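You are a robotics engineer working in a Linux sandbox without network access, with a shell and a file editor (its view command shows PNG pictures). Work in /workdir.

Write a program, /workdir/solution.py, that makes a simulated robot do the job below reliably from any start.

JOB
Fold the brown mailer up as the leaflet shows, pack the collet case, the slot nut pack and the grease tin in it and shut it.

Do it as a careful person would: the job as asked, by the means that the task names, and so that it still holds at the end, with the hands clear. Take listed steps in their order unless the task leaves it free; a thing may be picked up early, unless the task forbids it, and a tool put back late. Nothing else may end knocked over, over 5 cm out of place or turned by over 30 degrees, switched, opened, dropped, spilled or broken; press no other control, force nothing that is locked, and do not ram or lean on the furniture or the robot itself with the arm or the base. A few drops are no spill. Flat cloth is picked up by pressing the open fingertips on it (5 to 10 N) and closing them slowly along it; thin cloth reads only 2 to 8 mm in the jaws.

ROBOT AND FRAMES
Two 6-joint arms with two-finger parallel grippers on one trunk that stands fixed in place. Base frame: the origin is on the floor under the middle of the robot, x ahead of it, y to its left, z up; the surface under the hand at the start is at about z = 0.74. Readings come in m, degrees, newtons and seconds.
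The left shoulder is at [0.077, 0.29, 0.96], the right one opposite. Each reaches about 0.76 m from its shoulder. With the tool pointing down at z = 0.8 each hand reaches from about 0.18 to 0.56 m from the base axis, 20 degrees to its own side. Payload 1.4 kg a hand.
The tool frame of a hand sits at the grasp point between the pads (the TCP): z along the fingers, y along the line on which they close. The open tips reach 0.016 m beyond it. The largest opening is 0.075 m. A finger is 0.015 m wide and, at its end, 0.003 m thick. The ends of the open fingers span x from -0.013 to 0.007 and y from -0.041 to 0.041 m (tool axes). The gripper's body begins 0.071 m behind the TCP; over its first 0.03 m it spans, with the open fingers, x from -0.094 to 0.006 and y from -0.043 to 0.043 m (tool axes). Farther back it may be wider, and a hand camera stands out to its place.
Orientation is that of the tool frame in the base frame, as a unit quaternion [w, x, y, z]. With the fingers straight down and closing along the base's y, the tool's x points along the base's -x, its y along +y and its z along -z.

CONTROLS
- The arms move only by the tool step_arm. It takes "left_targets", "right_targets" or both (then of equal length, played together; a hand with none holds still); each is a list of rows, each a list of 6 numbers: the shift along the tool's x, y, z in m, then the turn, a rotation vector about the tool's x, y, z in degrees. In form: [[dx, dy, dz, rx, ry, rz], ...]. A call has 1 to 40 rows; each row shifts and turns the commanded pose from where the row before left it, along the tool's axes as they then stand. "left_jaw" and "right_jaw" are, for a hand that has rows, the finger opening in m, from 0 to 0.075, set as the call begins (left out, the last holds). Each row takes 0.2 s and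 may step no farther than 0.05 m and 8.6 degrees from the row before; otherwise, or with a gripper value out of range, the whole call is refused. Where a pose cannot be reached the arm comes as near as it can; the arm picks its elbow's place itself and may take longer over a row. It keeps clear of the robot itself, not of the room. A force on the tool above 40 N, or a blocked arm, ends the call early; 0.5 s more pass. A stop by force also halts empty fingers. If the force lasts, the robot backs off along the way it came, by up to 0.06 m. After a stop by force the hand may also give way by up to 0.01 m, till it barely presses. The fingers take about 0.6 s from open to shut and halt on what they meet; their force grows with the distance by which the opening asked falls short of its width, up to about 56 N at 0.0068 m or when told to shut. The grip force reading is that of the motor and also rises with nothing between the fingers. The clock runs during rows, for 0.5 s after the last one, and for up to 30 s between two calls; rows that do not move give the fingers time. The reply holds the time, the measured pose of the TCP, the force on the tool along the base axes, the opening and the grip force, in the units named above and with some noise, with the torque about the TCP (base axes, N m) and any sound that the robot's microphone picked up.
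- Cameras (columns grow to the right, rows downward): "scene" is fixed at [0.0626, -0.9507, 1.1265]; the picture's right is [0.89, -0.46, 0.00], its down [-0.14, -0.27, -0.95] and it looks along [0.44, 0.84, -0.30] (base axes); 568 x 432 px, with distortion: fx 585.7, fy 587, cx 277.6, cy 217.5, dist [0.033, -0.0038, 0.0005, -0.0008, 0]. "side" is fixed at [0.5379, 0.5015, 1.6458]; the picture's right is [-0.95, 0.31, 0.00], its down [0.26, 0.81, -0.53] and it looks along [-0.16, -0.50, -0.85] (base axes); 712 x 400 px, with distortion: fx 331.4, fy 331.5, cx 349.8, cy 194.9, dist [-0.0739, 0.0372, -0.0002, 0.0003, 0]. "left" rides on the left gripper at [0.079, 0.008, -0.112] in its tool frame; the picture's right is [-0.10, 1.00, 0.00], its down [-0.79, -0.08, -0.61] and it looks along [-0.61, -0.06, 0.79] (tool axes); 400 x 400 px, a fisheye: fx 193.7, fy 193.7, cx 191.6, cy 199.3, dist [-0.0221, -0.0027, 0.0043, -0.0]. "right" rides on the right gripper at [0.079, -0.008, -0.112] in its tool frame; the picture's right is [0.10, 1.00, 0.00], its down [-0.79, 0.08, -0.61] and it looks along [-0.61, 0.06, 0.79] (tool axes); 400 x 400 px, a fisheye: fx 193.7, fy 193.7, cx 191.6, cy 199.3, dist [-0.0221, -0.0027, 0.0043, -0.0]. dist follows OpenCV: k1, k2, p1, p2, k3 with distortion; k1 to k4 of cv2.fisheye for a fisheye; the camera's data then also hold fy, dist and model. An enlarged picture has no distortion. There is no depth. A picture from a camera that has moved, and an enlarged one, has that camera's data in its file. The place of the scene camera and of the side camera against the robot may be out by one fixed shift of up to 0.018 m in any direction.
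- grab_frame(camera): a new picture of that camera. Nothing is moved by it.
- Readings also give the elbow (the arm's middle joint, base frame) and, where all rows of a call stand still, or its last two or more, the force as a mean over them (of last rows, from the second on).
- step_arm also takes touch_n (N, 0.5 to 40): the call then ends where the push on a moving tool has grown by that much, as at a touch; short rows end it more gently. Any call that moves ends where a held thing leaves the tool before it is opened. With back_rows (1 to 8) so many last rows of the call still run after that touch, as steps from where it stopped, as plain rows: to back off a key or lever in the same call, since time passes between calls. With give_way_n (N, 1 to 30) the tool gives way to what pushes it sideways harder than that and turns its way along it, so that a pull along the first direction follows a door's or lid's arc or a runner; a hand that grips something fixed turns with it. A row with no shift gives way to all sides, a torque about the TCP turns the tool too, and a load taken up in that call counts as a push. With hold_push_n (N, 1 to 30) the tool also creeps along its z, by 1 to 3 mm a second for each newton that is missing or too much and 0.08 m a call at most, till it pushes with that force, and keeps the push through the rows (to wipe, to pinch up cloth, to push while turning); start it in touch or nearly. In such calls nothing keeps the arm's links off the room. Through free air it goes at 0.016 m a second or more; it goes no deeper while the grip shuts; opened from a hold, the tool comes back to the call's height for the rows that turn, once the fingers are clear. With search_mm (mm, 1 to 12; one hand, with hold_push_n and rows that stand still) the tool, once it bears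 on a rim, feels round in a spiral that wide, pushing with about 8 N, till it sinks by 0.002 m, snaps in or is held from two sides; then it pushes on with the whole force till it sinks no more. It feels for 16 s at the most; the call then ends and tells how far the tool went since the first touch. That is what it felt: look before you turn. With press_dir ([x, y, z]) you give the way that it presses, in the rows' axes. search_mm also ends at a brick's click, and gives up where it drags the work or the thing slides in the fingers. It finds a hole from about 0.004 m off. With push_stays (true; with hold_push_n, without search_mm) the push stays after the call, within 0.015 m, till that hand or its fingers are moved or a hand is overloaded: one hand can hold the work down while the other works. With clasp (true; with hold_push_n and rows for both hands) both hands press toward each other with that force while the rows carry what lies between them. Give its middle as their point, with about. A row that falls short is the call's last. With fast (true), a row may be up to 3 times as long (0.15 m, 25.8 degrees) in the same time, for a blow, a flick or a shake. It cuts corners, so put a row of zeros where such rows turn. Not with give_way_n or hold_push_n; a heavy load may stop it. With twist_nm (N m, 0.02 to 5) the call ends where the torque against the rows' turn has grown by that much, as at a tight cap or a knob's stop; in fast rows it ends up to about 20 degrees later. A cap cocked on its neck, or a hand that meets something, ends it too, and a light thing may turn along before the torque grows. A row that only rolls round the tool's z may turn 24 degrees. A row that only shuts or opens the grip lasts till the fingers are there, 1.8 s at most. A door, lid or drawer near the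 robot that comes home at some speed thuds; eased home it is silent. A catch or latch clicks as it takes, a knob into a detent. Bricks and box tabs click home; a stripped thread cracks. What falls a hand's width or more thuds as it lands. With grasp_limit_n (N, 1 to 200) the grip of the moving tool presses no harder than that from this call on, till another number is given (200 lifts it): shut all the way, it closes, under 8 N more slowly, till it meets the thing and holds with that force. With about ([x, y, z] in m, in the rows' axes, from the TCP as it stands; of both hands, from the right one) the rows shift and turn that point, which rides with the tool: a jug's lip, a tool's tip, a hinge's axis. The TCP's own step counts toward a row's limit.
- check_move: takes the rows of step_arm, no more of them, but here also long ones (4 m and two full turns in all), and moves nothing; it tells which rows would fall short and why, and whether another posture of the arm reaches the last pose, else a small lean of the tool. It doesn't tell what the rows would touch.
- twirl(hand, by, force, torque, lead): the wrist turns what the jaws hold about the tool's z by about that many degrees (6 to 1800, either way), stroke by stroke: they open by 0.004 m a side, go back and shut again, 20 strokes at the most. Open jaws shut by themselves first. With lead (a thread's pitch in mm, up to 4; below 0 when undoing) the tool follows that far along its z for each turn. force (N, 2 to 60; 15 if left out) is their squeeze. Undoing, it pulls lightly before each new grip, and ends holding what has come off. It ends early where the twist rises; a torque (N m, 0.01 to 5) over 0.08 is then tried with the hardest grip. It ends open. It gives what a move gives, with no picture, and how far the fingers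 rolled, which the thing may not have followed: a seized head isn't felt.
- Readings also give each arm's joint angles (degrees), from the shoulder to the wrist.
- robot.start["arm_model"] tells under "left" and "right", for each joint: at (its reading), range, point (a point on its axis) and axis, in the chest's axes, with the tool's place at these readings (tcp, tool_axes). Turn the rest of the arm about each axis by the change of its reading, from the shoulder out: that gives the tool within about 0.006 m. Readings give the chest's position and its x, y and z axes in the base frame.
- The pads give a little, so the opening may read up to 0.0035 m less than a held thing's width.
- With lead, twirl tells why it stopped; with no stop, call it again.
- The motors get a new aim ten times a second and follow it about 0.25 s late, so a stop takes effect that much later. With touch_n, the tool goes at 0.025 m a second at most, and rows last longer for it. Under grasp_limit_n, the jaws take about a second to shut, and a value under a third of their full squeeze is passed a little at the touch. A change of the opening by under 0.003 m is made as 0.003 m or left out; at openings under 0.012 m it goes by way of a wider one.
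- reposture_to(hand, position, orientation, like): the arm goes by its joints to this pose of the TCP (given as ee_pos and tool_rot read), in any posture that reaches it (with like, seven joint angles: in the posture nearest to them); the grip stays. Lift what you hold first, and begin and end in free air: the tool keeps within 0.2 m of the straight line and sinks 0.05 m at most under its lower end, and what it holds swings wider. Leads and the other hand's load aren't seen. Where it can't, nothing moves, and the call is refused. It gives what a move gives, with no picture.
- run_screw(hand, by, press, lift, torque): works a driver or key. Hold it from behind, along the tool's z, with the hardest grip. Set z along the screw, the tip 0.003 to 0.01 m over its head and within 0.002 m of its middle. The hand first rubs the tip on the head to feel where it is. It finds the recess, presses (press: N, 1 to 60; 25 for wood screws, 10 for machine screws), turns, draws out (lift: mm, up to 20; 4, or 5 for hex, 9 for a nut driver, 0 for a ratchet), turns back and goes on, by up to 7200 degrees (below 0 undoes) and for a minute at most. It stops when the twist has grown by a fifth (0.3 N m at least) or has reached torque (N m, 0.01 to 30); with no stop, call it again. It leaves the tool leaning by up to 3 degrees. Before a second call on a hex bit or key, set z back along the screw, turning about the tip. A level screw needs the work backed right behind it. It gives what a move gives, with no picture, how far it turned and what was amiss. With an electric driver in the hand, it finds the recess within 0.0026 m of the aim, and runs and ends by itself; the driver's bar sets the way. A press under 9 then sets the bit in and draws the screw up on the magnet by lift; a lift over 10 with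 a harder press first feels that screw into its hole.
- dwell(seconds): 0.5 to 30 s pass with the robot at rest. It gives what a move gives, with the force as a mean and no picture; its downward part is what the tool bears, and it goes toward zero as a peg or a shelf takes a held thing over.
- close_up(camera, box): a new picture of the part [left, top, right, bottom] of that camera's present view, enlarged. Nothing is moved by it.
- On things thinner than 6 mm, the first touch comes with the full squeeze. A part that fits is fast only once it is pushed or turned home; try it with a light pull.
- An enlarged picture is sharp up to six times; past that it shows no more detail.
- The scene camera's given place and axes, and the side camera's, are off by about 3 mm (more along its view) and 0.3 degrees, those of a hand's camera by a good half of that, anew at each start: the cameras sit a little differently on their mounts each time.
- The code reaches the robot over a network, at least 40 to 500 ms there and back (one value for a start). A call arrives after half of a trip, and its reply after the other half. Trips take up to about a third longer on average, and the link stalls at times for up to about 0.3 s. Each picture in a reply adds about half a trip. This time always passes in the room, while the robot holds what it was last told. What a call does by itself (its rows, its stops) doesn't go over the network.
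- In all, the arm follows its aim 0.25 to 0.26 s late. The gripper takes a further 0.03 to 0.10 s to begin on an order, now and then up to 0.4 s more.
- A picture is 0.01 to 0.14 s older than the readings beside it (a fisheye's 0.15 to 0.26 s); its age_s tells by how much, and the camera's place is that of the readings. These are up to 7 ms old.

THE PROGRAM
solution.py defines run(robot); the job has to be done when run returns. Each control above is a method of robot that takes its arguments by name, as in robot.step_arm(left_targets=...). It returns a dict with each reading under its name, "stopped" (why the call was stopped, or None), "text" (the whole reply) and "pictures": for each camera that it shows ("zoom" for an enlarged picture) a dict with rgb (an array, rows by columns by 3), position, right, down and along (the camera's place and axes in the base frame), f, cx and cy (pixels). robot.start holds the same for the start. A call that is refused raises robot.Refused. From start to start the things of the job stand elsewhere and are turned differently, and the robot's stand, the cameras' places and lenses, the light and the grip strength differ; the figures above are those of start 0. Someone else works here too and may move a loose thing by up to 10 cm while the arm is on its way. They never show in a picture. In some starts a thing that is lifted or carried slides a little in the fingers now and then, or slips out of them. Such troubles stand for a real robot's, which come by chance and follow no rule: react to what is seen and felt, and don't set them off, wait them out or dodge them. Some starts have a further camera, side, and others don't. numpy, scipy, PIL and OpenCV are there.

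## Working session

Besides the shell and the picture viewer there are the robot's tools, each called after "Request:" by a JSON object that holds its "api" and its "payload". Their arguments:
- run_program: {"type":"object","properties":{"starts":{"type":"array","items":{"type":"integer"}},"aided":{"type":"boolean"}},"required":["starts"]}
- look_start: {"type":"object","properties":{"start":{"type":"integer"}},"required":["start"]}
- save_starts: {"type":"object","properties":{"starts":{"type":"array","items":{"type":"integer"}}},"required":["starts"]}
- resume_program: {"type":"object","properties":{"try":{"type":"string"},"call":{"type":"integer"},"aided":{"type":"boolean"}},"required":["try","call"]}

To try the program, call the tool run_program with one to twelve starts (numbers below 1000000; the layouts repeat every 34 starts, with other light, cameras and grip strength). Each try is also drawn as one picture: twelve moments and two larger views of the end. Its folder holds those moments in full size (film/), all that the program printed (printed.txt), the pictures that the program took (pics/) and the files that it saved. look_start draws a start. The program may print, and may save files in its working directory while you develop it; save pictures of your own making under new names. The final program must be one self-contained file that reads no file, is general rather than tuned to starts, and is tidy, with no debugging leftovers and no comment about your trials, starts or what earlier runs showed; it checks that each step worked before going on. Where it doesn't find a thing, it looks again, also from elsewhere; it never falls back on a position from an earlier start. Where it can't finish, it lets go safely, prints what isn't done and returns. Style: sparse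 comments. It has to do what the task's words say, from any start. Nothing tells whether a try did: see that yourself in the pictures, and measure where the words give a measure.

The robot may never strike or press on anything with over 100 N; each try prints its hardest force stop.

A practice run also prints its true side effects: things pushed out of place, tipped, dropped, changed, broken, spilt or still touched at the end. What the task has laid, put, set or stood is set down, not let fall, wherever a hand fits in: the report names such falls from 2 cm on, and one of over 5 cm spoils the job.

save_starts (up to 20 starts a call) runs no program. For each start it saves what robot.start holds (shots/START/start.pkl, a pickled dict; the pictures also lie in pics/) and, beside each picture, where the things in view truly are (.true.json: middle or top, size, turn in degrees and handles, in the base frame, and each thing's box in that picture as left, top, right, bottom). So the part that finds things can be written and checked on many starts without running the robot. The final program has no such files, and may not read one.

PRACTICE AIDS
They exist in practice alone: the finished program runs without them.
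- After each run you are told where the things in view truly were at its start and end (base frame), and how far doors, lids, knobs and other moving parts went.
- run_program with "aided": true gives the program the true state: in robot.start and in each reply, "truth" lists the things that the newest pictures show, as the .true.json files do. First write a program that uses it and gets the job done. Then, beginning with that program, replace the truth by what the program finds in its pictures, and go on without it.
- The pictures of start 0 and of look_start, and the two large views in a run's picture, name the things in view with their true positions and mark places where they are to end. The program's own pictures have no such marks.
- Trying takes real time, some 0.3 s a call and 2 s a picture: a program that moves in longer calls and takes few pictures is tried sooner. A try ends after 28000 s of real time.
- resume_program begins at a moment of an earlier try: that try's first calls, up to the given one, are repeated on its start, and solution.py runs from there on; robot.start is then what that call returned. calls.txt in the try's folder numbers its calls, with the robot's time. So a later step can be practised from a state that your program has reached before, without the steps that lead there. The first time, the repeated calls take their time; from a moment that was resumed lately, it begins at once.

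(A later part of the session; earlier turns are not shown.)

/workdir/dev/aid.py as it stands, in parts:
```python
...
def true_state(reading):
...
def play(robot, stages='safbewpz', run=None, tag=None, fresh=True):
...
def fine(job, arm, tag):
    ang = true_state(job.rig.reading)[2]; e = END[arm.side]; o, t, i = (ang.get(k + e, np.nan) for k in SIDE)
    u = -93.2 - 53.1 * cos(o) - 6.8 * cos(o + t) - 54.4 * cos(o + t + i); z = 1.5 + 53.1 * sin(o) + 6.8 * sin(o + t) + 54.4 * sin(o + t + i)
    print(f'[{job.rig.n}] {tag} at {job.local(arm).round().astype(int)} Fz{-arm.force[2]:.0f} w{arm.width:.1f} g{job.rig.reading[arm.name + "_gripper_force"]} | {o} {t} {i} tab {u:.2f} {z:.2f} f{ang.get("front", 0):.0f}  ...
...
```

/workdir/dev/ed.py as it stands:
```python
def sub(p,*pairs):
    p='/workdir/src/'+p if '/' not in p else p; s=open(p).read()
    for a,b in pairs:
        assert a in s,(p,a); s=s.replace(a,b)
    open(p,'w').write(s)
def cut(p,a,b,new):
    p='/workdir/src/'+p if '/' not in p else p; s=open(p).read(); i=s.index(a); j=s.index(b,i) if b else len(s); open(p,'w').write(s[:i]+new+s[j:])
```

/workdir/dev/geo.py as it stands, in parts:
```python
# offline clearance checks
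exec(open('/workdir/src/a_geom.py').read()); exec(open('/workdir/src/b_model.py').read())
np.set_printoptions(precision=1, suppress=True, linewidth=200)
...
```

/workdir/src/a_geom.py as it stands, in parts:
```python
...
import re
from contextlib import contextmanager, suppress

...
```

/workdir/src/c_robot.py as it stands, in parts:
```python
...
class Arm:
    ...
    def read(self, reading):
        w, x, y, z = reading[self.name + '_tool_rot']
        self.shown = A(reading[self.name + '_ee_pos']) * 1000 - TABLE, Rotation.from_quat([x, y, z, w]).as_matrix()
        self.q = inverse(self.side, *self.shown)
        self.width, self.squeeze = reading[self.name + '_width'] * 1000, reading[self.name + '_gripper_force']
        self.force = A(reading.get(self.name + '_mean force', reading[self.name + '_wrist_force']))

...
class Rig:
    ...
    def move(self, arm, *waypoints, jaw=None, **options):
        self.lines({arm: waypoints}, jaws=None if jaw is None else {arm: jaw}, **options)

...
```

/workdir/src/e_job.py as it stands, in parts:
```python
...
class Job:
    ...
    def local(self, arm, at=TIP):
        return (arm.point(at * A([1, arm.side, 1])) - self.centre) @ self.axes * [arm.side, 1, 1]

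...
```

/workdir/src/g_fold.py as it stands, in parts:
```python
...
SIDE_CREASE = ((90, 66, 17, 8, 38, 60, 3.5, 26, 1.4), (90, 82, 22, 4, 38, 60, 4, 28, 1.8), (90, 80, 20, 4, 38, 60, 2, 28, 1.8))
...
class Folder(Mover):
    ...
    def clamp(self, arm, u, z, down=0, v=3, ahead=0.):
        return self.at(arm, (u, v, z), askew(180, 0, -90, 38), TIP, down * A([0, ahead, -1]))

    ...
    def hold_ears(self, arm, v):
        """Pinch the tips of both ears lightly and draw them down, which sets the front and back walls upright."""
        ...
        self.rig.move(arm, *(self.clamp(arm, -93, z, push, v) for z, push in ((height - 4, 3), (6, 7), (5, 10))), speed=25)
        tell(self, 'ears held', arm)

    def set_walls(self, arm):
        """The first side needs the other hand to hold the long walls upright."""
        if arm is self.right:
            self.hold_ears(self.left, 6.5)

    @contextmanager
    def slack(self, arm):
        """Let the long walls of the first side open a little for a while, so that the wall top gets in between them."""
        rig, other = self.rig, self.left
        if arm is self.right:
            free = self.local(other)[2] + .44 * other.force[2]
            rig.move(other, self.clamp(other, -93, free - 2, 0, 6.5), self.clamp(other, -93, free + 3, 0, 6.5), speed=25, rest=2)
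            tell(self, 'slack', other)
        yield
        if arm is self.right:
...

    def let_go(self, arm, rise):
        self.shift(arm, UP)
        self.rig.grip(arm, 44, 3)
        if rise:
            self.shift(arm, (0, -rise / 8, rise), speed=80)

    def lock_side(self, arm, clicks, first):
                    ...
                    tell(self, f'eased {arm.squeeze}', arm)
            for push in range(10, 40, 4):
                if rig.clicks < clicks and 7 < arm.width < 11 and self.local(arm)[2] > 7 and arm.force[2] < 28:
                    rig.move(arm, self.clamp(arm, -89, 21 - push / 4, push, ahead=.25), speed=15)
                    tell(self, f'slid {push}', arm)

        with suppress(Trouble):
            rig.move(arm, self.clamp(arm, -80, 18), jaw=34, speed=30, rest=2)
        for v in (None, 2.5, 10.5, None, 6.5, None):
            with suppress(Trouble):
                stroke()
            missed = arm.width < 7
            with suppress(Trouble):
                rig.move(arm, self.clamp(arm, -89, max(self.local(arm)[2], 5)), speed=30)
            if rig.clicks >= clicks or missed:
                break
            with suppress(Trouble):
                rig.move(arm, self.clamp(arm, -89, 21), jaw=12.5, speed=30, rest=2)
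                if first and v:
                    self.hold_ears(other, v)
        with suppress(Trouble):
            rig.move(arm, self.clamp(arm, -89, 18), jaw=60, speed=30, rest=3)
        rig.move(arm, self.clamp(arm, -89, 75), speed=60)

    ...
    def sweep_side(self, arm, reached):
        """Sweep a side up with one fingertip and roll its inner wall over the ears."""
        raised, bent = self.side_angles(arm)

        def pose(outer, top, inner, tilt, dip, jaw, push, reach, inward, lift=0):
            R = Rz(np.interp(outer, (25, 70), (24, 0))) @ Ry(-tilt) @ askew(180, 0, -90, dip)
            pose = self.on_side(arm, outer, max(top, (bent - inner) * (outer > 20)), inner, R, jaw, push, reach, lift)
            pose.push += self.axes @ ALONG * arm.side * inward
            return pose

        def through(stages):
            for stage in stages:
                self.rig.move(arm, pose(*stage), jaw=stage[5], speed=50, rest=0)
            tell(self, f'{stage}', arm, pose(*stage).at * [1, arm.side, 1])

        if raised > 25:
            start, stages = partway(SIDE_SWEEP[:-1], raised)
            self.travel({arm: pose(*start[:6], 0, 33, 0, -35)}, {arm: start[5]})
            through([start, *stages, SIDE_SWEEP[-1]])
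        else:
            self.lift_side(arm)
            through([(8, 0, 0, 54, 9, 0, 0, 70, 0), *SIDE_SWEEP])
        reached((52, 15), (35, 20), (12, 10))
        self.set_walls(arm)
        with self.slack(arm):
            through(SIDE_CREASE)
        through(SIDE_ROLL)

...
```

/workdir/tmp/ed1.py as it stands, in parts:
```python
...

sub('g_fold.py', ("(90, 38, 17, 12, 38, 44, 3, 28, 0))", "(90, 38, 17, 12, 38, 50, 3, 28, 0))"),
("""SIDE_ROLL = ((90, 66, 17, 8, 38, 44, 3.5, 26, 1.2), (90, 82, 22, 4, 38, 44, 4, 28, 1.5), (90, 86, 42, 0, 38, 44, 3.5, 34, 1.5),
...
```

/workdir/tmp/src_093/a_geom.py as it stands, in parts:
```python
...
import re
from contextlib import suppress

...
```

```bash
cd /workdir; cat > tmp/e1.py <<'E'
exec(open('/workdir/dev/ed.py').read())
cut('g_fold.py', "    @contextmanager\n    def slack", "    def let_go", '''    def lift_ears(self, v, rise):
        """Raise the pinched ears a little, so that the long walls open enough for a wall top to get in between them."""
        arm = self.left
        free = self.local(arm)[2] + .44 * arm.force[2]
        self.rig.move(arm, self.clamp(arm, -93, free - 2, 0, v), self.clamp(arm, -93, free + rise, 0, v), speed=25, rest=2)
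        tell(self, 'slack', arm)

''')
sub('g_fold.py', ('''        with self.slack(arm):
            through(SIDE_CREASE)
''', '''        if arm is self.right:
            self.lift_ears(6.5, 3)
        through(SIDE_CREASE)
        if arm is self.right:
            self.rig.move(self.left, self.clamp(self.left, -93, 6, 3, 6.5), self.clamp(self.left, -93, 5, 8, 6.5), speed=25)
'''),
("        for v in (None, 2.5, 10.5, None, 6.5, None):\n", "        for turn, v in enumerate((6.5, 2.5, 2.5, 10.5, 10.5, None)):\n"),
('''                if first and v:
                    self.hold_ears(other, v)
''', '''                if first and v:
                    self.hold_ears(other, v) if turn % 2 else self.lift_ears(v, 2)
'''))
sub('a_geom.py', ("from contextlib import contextmanager, suppress", "from contextlib import suppress"))
E
python3 tmp/e1.py; cat > dev/x6.py <<'E'
def run(robot):
    global tell
    t0 = tell
    def tell(job, tag='', arm=None, *a):
        if tag[:4] in ('shut', 'slid', 'slac', 'ears', 'ease') or tag[:3] == '(90':
            ang = true_state(job.rig.reading)[2]; fine(job, job.right, f"{tag[:12]} F{ang.get('front', 0):.1f} B{ang.get('back', 0):.1f} Lz{job.local(job.left)[2]:.1f}")
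    Folder.hold_wall = lambda *a: sys.exit()
    play(robot, 'w', '113_start124', 'e', False); _print('DONE')
E
dev/b.sh dev/x6.py
```

```text
ok
```

Request:
{"api": "resume_program", "payload": {"try": "113_start124", "call": 198, "aided": true}}

```text
start 124: the program ran to its end; ended at 1469 s after 557 calls; force stops 0; side effects: none; picture: runs/125_start124/film.png
truly, at the start (base frame, m): brown mailer middle [0.352, 0.064, 0.741], turned -93.0 degrees; collet case middle [0.297, -0.332, 0.75], turned 36.0 degrees; brown mailer inside top [0.356, 0.064, 0.743], turned -93.0 degrees; slot nut pack middle [0.28, -0.157, 0.751], turned -6.0 degrees; grease tin middle [0.47, 0.344, 0.749], turned 100.0 degrees; brown mailer left front ear middle [0.278, 0.181, 0.741], turned to -0.0 degrees (shut 90.0, open 0.0); brown mailer left outer wall middle [0.357, 0.184, 0.741], turned to -0.0 degrees (shut 90.0, open 0.0); brown mailer front wall middle [0.272, 0.068, 0.741], turned to 0.0 degrees (shut 90.0, open 0.0); brown mailer left wall top middle [0.358, 0.214, 0.741], turned to 0.0 degrees (shut 90.0, open 0.0); brown mailer left inner wall middle [0.36, 0.243, 0.741], turned to 0.0 degrees (shut 90.0, open 0.0); brown mailer left back ear middle [0.436, 0.174, 0.741], turned to 0.0 degrees (shut 90.0, open 0.0); brown mailer back wall middle [0.432, 0.061, 0.741], turned to -0.0 degrees (shut 90.0, open 0.0); brown mailer right inner wall middle [0.344, -0.115, 0.741], turned to 0.0 degrees (shut 90.0, open 0.0); brown mailer right wall top middle [0.345, -0.085, 0.741], turned to 0.0 degrees (shut 90.0, open 0.0); brown mailer right outer wall middle [0.347, -0.055, 0.741], turned to -0.0 degrees (shut 90.0, open 0.0); brown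 mailer right front ear middle [0.268, -0.045, 0.741], turned to -0.0 degrees (shut 90.0, open 0.0)
truly, at the end (base frame, m): brown mailer middle [0.366, 0.11, 0.741], turned -95.0 degrees; collet case middle [0.297, -0.332, 0.75], turned 36.0 degrees; brown mailer inside top [0.37, 0.11, 0.743], turned -95.0 degrees; slot nut pack middle [0.263, -0.212, 0.751], turned 70.0 degrees; grease tin middle [0.528, 0.363, 0.749], turned 99.0 degrees; brown mailer right lid wing middle [0.43, 0.003, 0.846], turned to 0.5 degrees (shut 90.0, open 0.0); brown mailer left lid wing middle [0.446, 0.204, 0.847], turned to 3.4 degrees (shut 90.0, open 0.0); brown mailer right wall top middle [0.355, -0.015, 0.787], turned to 37.9 degrees (shut 90.0, open 0.0); brown mailer right inner wall middle [0.357, 0.01, 0.798], turned to 72.6 degrees (shut 90.0, open 0.0); brown mailer tuck flap middle [0.452, 0.102, 0.919], turned to 0.1 degrees (shut 90.0, open 0.0); brown mailer left back ear middle [0.41, 0.201, 0.77], turned to 78.0 degrees (shut 90.0, open 0.0); brown mailer left inner wall middle [0.382, 0.288, 0.743], turned to 0.3 degrees (shut 90.0, open 0.0); brown mailer right back ear middle [0.394, 0.013, 0.77], turned to 79.6 degrees (shut 90.0, open 0.0); brown mailer left wall top middle [0.379, 0.259, 0.742], turned to 0.4 degrees (shut 90.0, open 0.0); brown mailer right outer wall middle [0.357, 0.001, 0.763], turned to 52.4 degrees (shut 90.0, open 0.0); brown mailer left front ear middle [0.341, 0.204, 0.769], turned to 86.5 degrees (shut 90.0, open 0.0)
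truly, parts that move: brown mailer left front ear turns from 90 (shut) to 0 (open) degrees: -0 at the start, -4.4 to 146 on the way, 86.5 at the end; brown mailer left outer wall turns from 90 (shut) to 0 (open) degrees: -0 at the start, -0 to 2.9 on the way, 0.5 at the end; brown mailer front wall turns from 90 (shut) to 0 (open) degrees: 0 at the start, 0 to 139.7 on the way, 83.5 at the end; brown mailer left wall top turns from 90 (shut) to 0 (open) degrees: 0 at the start, -0.3 to 0.6 on the way, 0.4 at the end; brown mailer left inner wall turns from 90 (shut) to 0 (open) degrees: 0 at the start, -0.2 to 0.5 on the way, 0.3 at the end; brown mailer left back ear turns from 90 (shut) to 0 (open) degrees: 0 at the start, -3 to 132.2 on the way, 78 at the end; brown mailer back wall turns from 90 (shut) to 0 (open) degrees: -0 at the start, -0 to 89.8 on the way, 79.8 at the end; brown mailer right inner wall turns from 90 (shut) to 0 (open) degrees: 0 at the start, -0.2 to 123.8 on the way, 72.6 at the end
[742] slid 30 F91.3 B91.7 Lz6.6 at [-93   2   4] Fz-25 w9.1 g21.7 | 90.4 61.8 117.9 tab -86.91 3.37 f91 b92
[755] seen [361.1 115.4 -94.4] err [-4.9  5.4  0.6] feL=86/81 topR=38/54 innerR=73/61
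FAILED Trouble('rolling a side wall in failed') [('fold_sides', 1707), ('attempt', 948)]

DONE
```

```bash
cd /workdir; sed 's/  */ /g; s/ f[0-9]* b[0-9]*$//' runs/121_start124/log.txt | cut -c1-130 | head -60
```

```text
sed: can't read runs/121_start124/log.txt: No such file or directory
```

```bash
cd /workdir; ls runs | tail -3; sed 's/  */ /g' runs/125_start124/log.txt | cut -c1-150 | head -90
```

```text
119_start103
120_start102
125_start124
[223] (90, 38, 17, F82.5 B77.3 Lz2.4 at [-83 -2 77] Fz-2 w50.0 g0.2 | 90.5 42.6 14.0 tab -42.42 89.11 f83 b77
[231] ears F82.5 B77.3 Lz14.5 at [-83 -2 77] Fz-2 w50.0 g0.1 | 90.5 43.2 13.6 tab -42.26 88.90 f83 b77
[232] ears held F92.9 B77.3 Lz4.1 at [-83 -2 77] Fz-2 w50.0 g0.0 | 90.4 43.8 12.7 tab -42.52 89.18 f93 b77
[233] slack F91.1 B77.3 Lz12.9 at [-83 -2 77] Fz-2 w50.0 g0.1 | 90.4 46.3 12.6 tab -41.10 87.04 f91 b77
[236] (90, 80, 20, F89.9 B77.4 Lz12.8 at [-80 -2 52] Fz-1 w59.8 g0.0 | 89.5 68.8 31.7 tab -33.77 47.67 f90 b77
[239] (90, 88, 58, F91.7 B78.5 Lz5.0 at [-84 -1 26] Fz-2 w56.0 g0.6 | 89.8 65.5 73.8 tab -51.59 16.32 f92 b78
[241] shut 27.7 F91.7 B79.6 Lz4.8 at [-87 4 23] Fz-1 w8.8 g27.7 | 90.3 62.0 117.6 tab -86.81 3.36 f92 b80
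[243] eased 19.0 F91.7 B80.8 Lz4.8 at [-87 5 23] Fz0 w8.8 g19.0 | 90.5 58.2 121.0 tab -86.64 3.73 f92 b81
[244] slid 10 F91.7 B80.8 Lz4.7 at [-87 3 21] Fz-7 w8.8 g18.1 | 90.5 59.3 120.1 tab -86.76 3.62 f92 b81
[245] slid 14 F91.7 B80.8 Lz4.7 at [-88 3 20] Fz-17 w8.8 g18.7 | 90.5 59.9 119.6 tab -86.82 3.56 f92 b81
[246] slid 18 F91.7 B80.8 Lz4.7 at [-87 2 19] Fz-21 w8.8 g19.3 | 90.5 60.4 119.1 tab -86.79 3.51 f92 b81
[247] slid 22 F91.7 B80.8 Lz4.6 at [-88 2 15] Fz-23 w8.8 g19.5 | 90.4 60.8 118.7 tab -86.78 3.47 f92 b81
[248] slid 26 F91.7 B81.4 Lz4.6 at [-91 1 8] Fz-25 w9.1 g21.6 | 90.4 61.3 118.3 tab -86.84 3.42 f92 b81
[249] slid 30 F91.7 B81.4 Lz4.6 at [-92 0 1] Fz-24 w9.1 g21.0 | 90.4 61.9 117.8 tab -86.90 3.36 f92 b81
[252] slack F89.7 B79.6 Lz10.3 at [-87 5 21] Fz1 w12.3 g1.0 | 90.0 59.1 115.9 tab -82.62 3.90 f90 b80
[253] shut 20.9 F89.5 B79.6 Lz10.3 at [-87 5 21] Fz-0 w8.8 g20.9 | 90.5 60.5 119.0 tab -86.79 3.49 f90 b80
[254] slid 10 F89.5 B80.3 Lz10.5 at [-88 4 19] Fz-6 w8.8 g21.0 | 90.4 60.7 118.9 tab -86.88 3.49 f90 b80
[255] slid 14 F89.5 B81.4 Lz10.4 at [-89 3 17] Fz-16 w8.8 g21.2 | 90.5 60.7 118.8 tab -86.78 3.47 f90 b81
[256] slid 18 F89.5 B81.4 Lz10.5 at [-89 2 16] Fz-19 w8.8 g21.6 | 90.5 60.8 118.7 tab -86.77 3.46 f90 b81
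[257] slid 22 F89.5 B81.4 Lz10.5 at [-89 2 15] Fz-23 w8.8 g21.0 | 90.4 61.1 118.5 tab -86.85 3.44 f90 b81
[258] slid 26 F89.4 B81.4 Lz10.6 at [-91 0 10] Fz-26 w8.8 g21.7 | 90.4 61.7 117.9 tab -86.82 3.38 f89 b81
[259] slid 30 F89.4 B81.4 Lz10.6 at [-93 -1 4] Fz-25 w9.1 g22.7 | 90.4 62.6 117.1 tab -86.87 3.29 f89 b81
[267] ears F88.3 B80.8 Lz15.4 at [-87 5 20] Fz1 w12.9 g1.3 | 90.0 59.1 115.4 tab -82.15 3.94 f88 b81
[268] ears held F91.7 B81.4 Lz5.5 at [-87 5 20] Fz1 w12.9 g0.7 | 90.0 59.0 115.3 tab -81.97 3.97 f92 b81
[269] shut 24.9 F91.7 B81.4 Lz5.1 at [-88 4 20] Fz0 w8.8 g24.9 | 90.5 59.9 119.6 tab -86.82 3.56 f92 b81
[271] eased 23.5 F91.7 B81.4 Lz4.9 at [-88 4 20] Fz0 w8.8 g23.5 | 90.5 59.7 119.8 tab -86.84 3.58 f92 b81
[273] eased 24.5 F91.7 B81.4 Lz4.7 at [-88 4 20] Fz0 w8.8 g24.5 | 90.5 59.6 119.9 tab -86.84 3.59 f92 b81
[275] eased 23.9 F91.7 B81.4 Lz4.5 at [-88 4 21] Fz0 w8.8 g23.9 | 90.5 59.6 119.9 tab -86.84 3.59 f92 b81
[277] eased 24.1 F91.7 B81.4 Lz4.0 at [-88 4 21] Fz0 w8.8 g24.1 | 90.5 59.5 120.0 tab -86.85 3.60 f92 b81
[279] eased 24.3 F91.7 B81.4 Lz3.9 at [-88 5 21] Fz0 w8.8 g24.3 | 90.5 59.5 120.0 tab -86.85 3.60 f92 b81
[281] eased 24.6 F91.7 B81.4 Lz3.9 at [-88 5 21] Fz0 w8.8 g24.6 | 90.5 59.4 120.0 tab -86.76 3.61 f92 b81
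[282] slid 10 F91.7 B81.4 Lz3.6 at [-90 4 19] Fz-5 w8.4 g24.9 | 90.5 59.8 119.7 tab -86.83 3.57 f92 b81
[283] slid 14 F91.7 B81.4 Lz3.6 at [-90 3 18] Fz-16 w8.4 g24.9 | 90.5 59.9 119.6 tab -86.82 3.56 f92 b81
[284] slid 18 F91.7 B81.4 Lz3.6 at [-90 3 17] Fz-20 w8.4 g24.7 | 90.5 60.1 119.4 tab -86.81 3.54 f92 b81
[285] slid 22 F91.7 B81.4 Lz3.6 at [-90 2 16] Fz-25 w8.8 g24.4 | 90.5 60.4 119.1 tab -86.79 3.51 f92 b81
[286] slid 26 F91.7 B81.4 Lz3.4 at [-92 0 11] Fz-26 w8.8 g24.8 | 90.4 60.8 118.8 tab -86.87 3.47 f92 b81
[287] slid 30 F91.7 B81.4 Lz3.4 at [-94 -1 8] Fz-29 w8.8 g25.6 | 90.4 61.2 118.4 tab -86.85 3.43 f92 b81
[290] slack F90.1 B79.6 Lz9.8 at [-86 5 20] Fz0 w12.9 g0.7 | 90.0 60.1 114.6 tab -82.28 3.82 f90 b80
[291] shut 25.8 F90.0 B79.6 Lz9.8 at [-87 5 20] Fz1 w8.4 g25.8 | 90.4 61.4 118.2 tab -86.84 3.41 f90 b80
[293] eased 34.2 F89.6 B79.0 Lz9.9 at [-87 5 21] Fz0 w8.4 g34.2 | 90.4 60.6 119.0 tab -86.88 3.50 f90 b79
[295] eased 26.5 F89.2 B79.0 Lz10.1 at [-87 5 22] Fz-0 w8.4 g26.5 | 90.5 60.2 119.3 tab -86.81 3.53 f89 b79
[297] eased 12.1 F91.7 B78.5 Lz10.3 at [-87 5 22] Fz-0 w8.8 g12.1 | 90.5 60.3 119.2 tab -86.80 3.52 f92 b78
[298] slid 10 F90.6 B79.6 Lz10.2 at [-89 4 19] Fz-4 w8.8 g12.7 | 90.5 60.5 119.1 tab -86.88 3.49 f91 b80
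[299] slid 14 F88.8 B81.4 Lz10.1 at [-90 3 17] Fz-13 w8.8 g12.7 | 90.5 60.8 118.8 tab -86.87 3.46 f89 b81
[300] slid 18 F88.9 B81.4 Lz10.1 at [-90 3 13] Fz-15 w9.1 g12.6 | 90.4 61.1 118.5 tab -86.85 3.44 f89 b81
[301] slid 22 F88.8 B81.4 Lz10.1 at [-91 3 5] Fz-17 w9.1 g13.3 | 90.4 62.6 117.1 tab -86.87 3.29 f89 b81
[309] ears F88.2 B81.4 Lz14.1 at [-88 3 18] Fz1 w12.3 g0.9 | 90.2 59.0 117.2 tab -83.76 3.79 f88 b81
[310] ears held F91.7 B85.5 Lz4.5 at [-88 3 18] Fz1 w12.3 g1.5 | 90.2 58.8 117.5 tab -83.86 3.80 f92 b85
[311] shut 24.1 F91.7 B86.0 Lz3.8 at [-90 3 18] Fz-0 w9.1 g24.1 | 90.5 59.5 119.9 tab -86.75 3.60 f92 b86
[313] eased 26.6 F91.7 B86.0 Lz3.6 at [-90 3 19] Fz0 w9.1 g26.6 | 90.5 59.8 119.7 tab -86.83 3.57 f92 b86
[315] eased 12.3 F91.7 B86.0 Lz3.5 at [-90 4 19] Fz0 w9.5 g12.3 | 90.5 60.1 119.4 tab -86.81 3.54 f92 b86
[316] slid 10 F91.7 B86.0 Lz3.4 at [-92 2 13] Fz-1 w9.5 g12.1 | 90.5 60.5 119.0 tab -86.79 3.49 f92 b86
[317] slid 14 F91.7 B86.0 Lz3.4 at [-93 2 11] Fz-11 w9.5 g12.1 | 90.5 60.7 118.8 tab -86.78 3.47 f92 b86
[318] slid 18 F91.7 B86.0 Lz3.4 at [-93 2 9] Fz-15 w9.5 g12.3 | 90.4 61.0 118.6 tab -86.86 3.45 f92 b86
[319] slid 22 F91.7 B86.0 Lz3.3 at [-93 2 4] Fz-16 w9.5 g13.3 | 90.4 61.4 118.2 tab -86.84 3.41 f92 b86
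[322] slack F91.7 B83.7 Lz10.9 at [-90 3 16] Fz1 w12.6 g0.9 | 90.2 58.9 117.6 tab -84.05 3.78 f92 b84
[323] shut 30.8 F91.7 B82.0 Lz10.7 at [-90 5 17] Fz0 w9.1 g30.8 | 90.3 63.7 116.1 tab -86.91 3.18 f92 b82
[325] eased 18.9 F91.7 B80.3 Lz10.8 at [-90 5 19] Fz0 w9.5 g18.9 | 90.4 61.3 118.3 tab -86.84 3.42 f92 b80
[326] slid 10 F91.7 B80.2 Lz10.3 at [-94 2 12] Fz-2 w9.1 g17.5 | 90.4 61.7 117.9 tab -86.82 3.38 f92 b80
[327] slid 14 F88.9 B83.1 Lz10.0 at [-94 1 8] Fz-13 w9.1 g18.0 | 90.4 61.7 118.0 tab -86.91 3.38 f89 b83
[328] slid 18 F88.9 B83.1 Lz10.0 at [-94 0 8] Fz-16 w9.1 g17.2 | 90.4 61.8 117.9 tab -86.91 3.37 f89 b83
[329] slid 22 F88.9 B83.1 Lz10.0 at [-95 0 7] Fz-20 w9.1 g17.7 | 90.4 62.2 117.4 tab -86.79 3.33 f89 b83
[341] seen [365.2 100.1 -94.1] err [-4.8 6.1 0.4] topR=38/47 innerR=71/65
[356] ears F82.4 B77.3 Lz13.2 at [-74 2 24] Fz-1 w44.4 g0.6 | 86.7 44.3 91.4 tab -51.62 22.96 f82 b77
[357] ears held F91.9 B77.9 Lz3.2 at [-74 2 24] Fz-1 w44.4 g0.5 | 86.8 44.4 91.4 tab -51.64 22.81 f92 b78
[359] shut 26.6 F91.8 B78.5 Lz3.2 at [-88 4 19] Fz-0 w9.1 g26.6 | 90.6 53.7 123.8 tab -85.32 4.20 f92 b79
[361] eased 16.3 F91.7 B80.3 Lz3.2 at [-88 4 19] Fz-0 w9.1 g16.3 | 90.5 56.3 122.2 tab -86.10 3.93 f92 b80
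[362] slid 10 F91.7 B80.8 Lz3.2 at [-90 3 16] Fz-5 w8.8 g14.3 | 90.5 59.2 120.2 tab -86.77 3.63 f92 b81
[363] slid 14 F91.7 B80.8 Lz3.2 at [-90 2 15] Fz-15 w8.8 g15.2 | 90.5 59.8 119.7 tab -86.83 3.57 f92 b81
[364] slid 18 F91.7 B80.8 Lz3.2 at [-90 2 13] Fz-18 w9.1 g16.2 | 90.5 60.3 119.2 tab -86.80 3.52 f92 b81
[365] slid 22 F91.7 B80.8 Lz3.1 at [-91 3 8] Fz-19 w9.1 g16.2 | 90.4 60.8 118.8 tab -86.87 3.47 f92 b81
[366] slid 26 F91.7 B81.4 Lz3.1 at [-94 1 0] Fz-20 w8.8 g15.6 | 90.4 61.3 118.3 tab -86.84 3.42 f92 b81
[369] slack F87.4 B77.3 Lz13.2 at [-87 5 19] Fz0 w12.9 g1.4 | 90.0 58.7 116.1 tab -82.46 3.96 f87 b77
[370] shut 26.6 F87.4 B77.3 Lz13.2 at [-88 5 19] Fz0 w8.8 g26.6 | 90.5 59.9 119.6 tab -86.82 3.56 f87 b77
[372] eased 34.7 F87.4 B77.3 Lz13.4 at [-88 5 20] Fz-0 w8.4 g34.7 | 90.4 60.1 119.5 tab -86.91 3.55 f87 b77
[374] eased 27.1 F87.3 B77.2 Lz13.6 at [-87 5 21] Fz-0 w8.8 g27.1 | 90.5 60.1 119.4 tab -86.81 3.54 f87 b77
[376] eased 25.8 F87.1 B77.2 Lz13.7 at [-88 5 21] Fz-0 w8.8 g25.8 | 90.5 60.1 119.4 tab -86.81 3.54 f87 b77
[378] eased 25.1 F87.0 B77.2 Lz13.8 at [-87 5 21] Fz0 w8.8 g25.1 | 90.4 60.3 119.2 tab -86.80 3.53 f87 b77
[380] eased 6.5 F86.9 B76.7 Lz13.9 at [-87 5 22] Fz0 w9.1 g6.5 | 90.5 60.3 119.2 tab -86.80 3.52 f87 b77
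[381] slid 10 F87.0 B77.2 Lz13.9 at [-89 4 18] Fz-6 w9.1 g6.5 | 90.5 60.7 118.8 tab -86.78 3.47 f87 b77
[382] slid 14 F87.2 B81.2 Lz13.4 at [-90 2 8] Fz-8 w9.1 g7.0 | 90.4 61.3 118.2 tab -86.75 3.42 f87 b81
[383] slid 18 F87.2 B81.2 Lz13.4 at [-90 2 3] Fz-10 w9.1 g6.7 | 90.4 61.5 118.1 tab -86.83 3.40 f87 b81
[390] ears F84.5 B79.0 Lz15.8 at [-88 3 17] Fz1 w12.3 g1.7 | 90.2 58.2 117.6 tab -83.43 3.90 f84 b79
[391] ears held F91.7 B81.4 Lz4.5 at [-88 3 17] Fz1 w12.3 g0.7 | 90.2 58.1 117.3 tab -83.06 3.93 f92 b81
[392] shut 21.4 F91.7 B81.4 Lz4.5 at [-89 4 17] Fz0 w8.8 g21.4 | 90.5 59.1 120.3 tab -86.78 3.64 f92 b81
[394] eased 22.3 F91.7 B81.4 Lz4.3 at [-89 4 18] Fz0 w8.8 g22.3 | 90.5 59.2 120.3 tab -86.87 3.63 f92 b81
[396] eased 23.7 F91.7 B81.4 Lz4.2 at [-89 4 19] Fz0 w8.8 g23.7 | 90.5 59.1 120.3 tab -86.78 3.64 f92 b81
[398] eased 24.3 F91.7 B81.4 Lz4.1 at [-89 4 19] Fz0 w8.8 g24.3 | 90.5 59.1 120.3 tab -86.78 3.64 f92 b81
[400] eased 20.1 F91.7 B81.4 Lz4.1 at [-89 5 19] Fz-0 w8.8 g20.1 | 90.5 59.2 120.3 tab -86.87 3.63 f92 b81
[401] slid 10 F91.7 B81.3 Lz4.0 at [-91 5 17] Fz-6 w8.8 g20.2 | 90.5 59.5 120.0 tab -86.85 3.60 f92 b81
```

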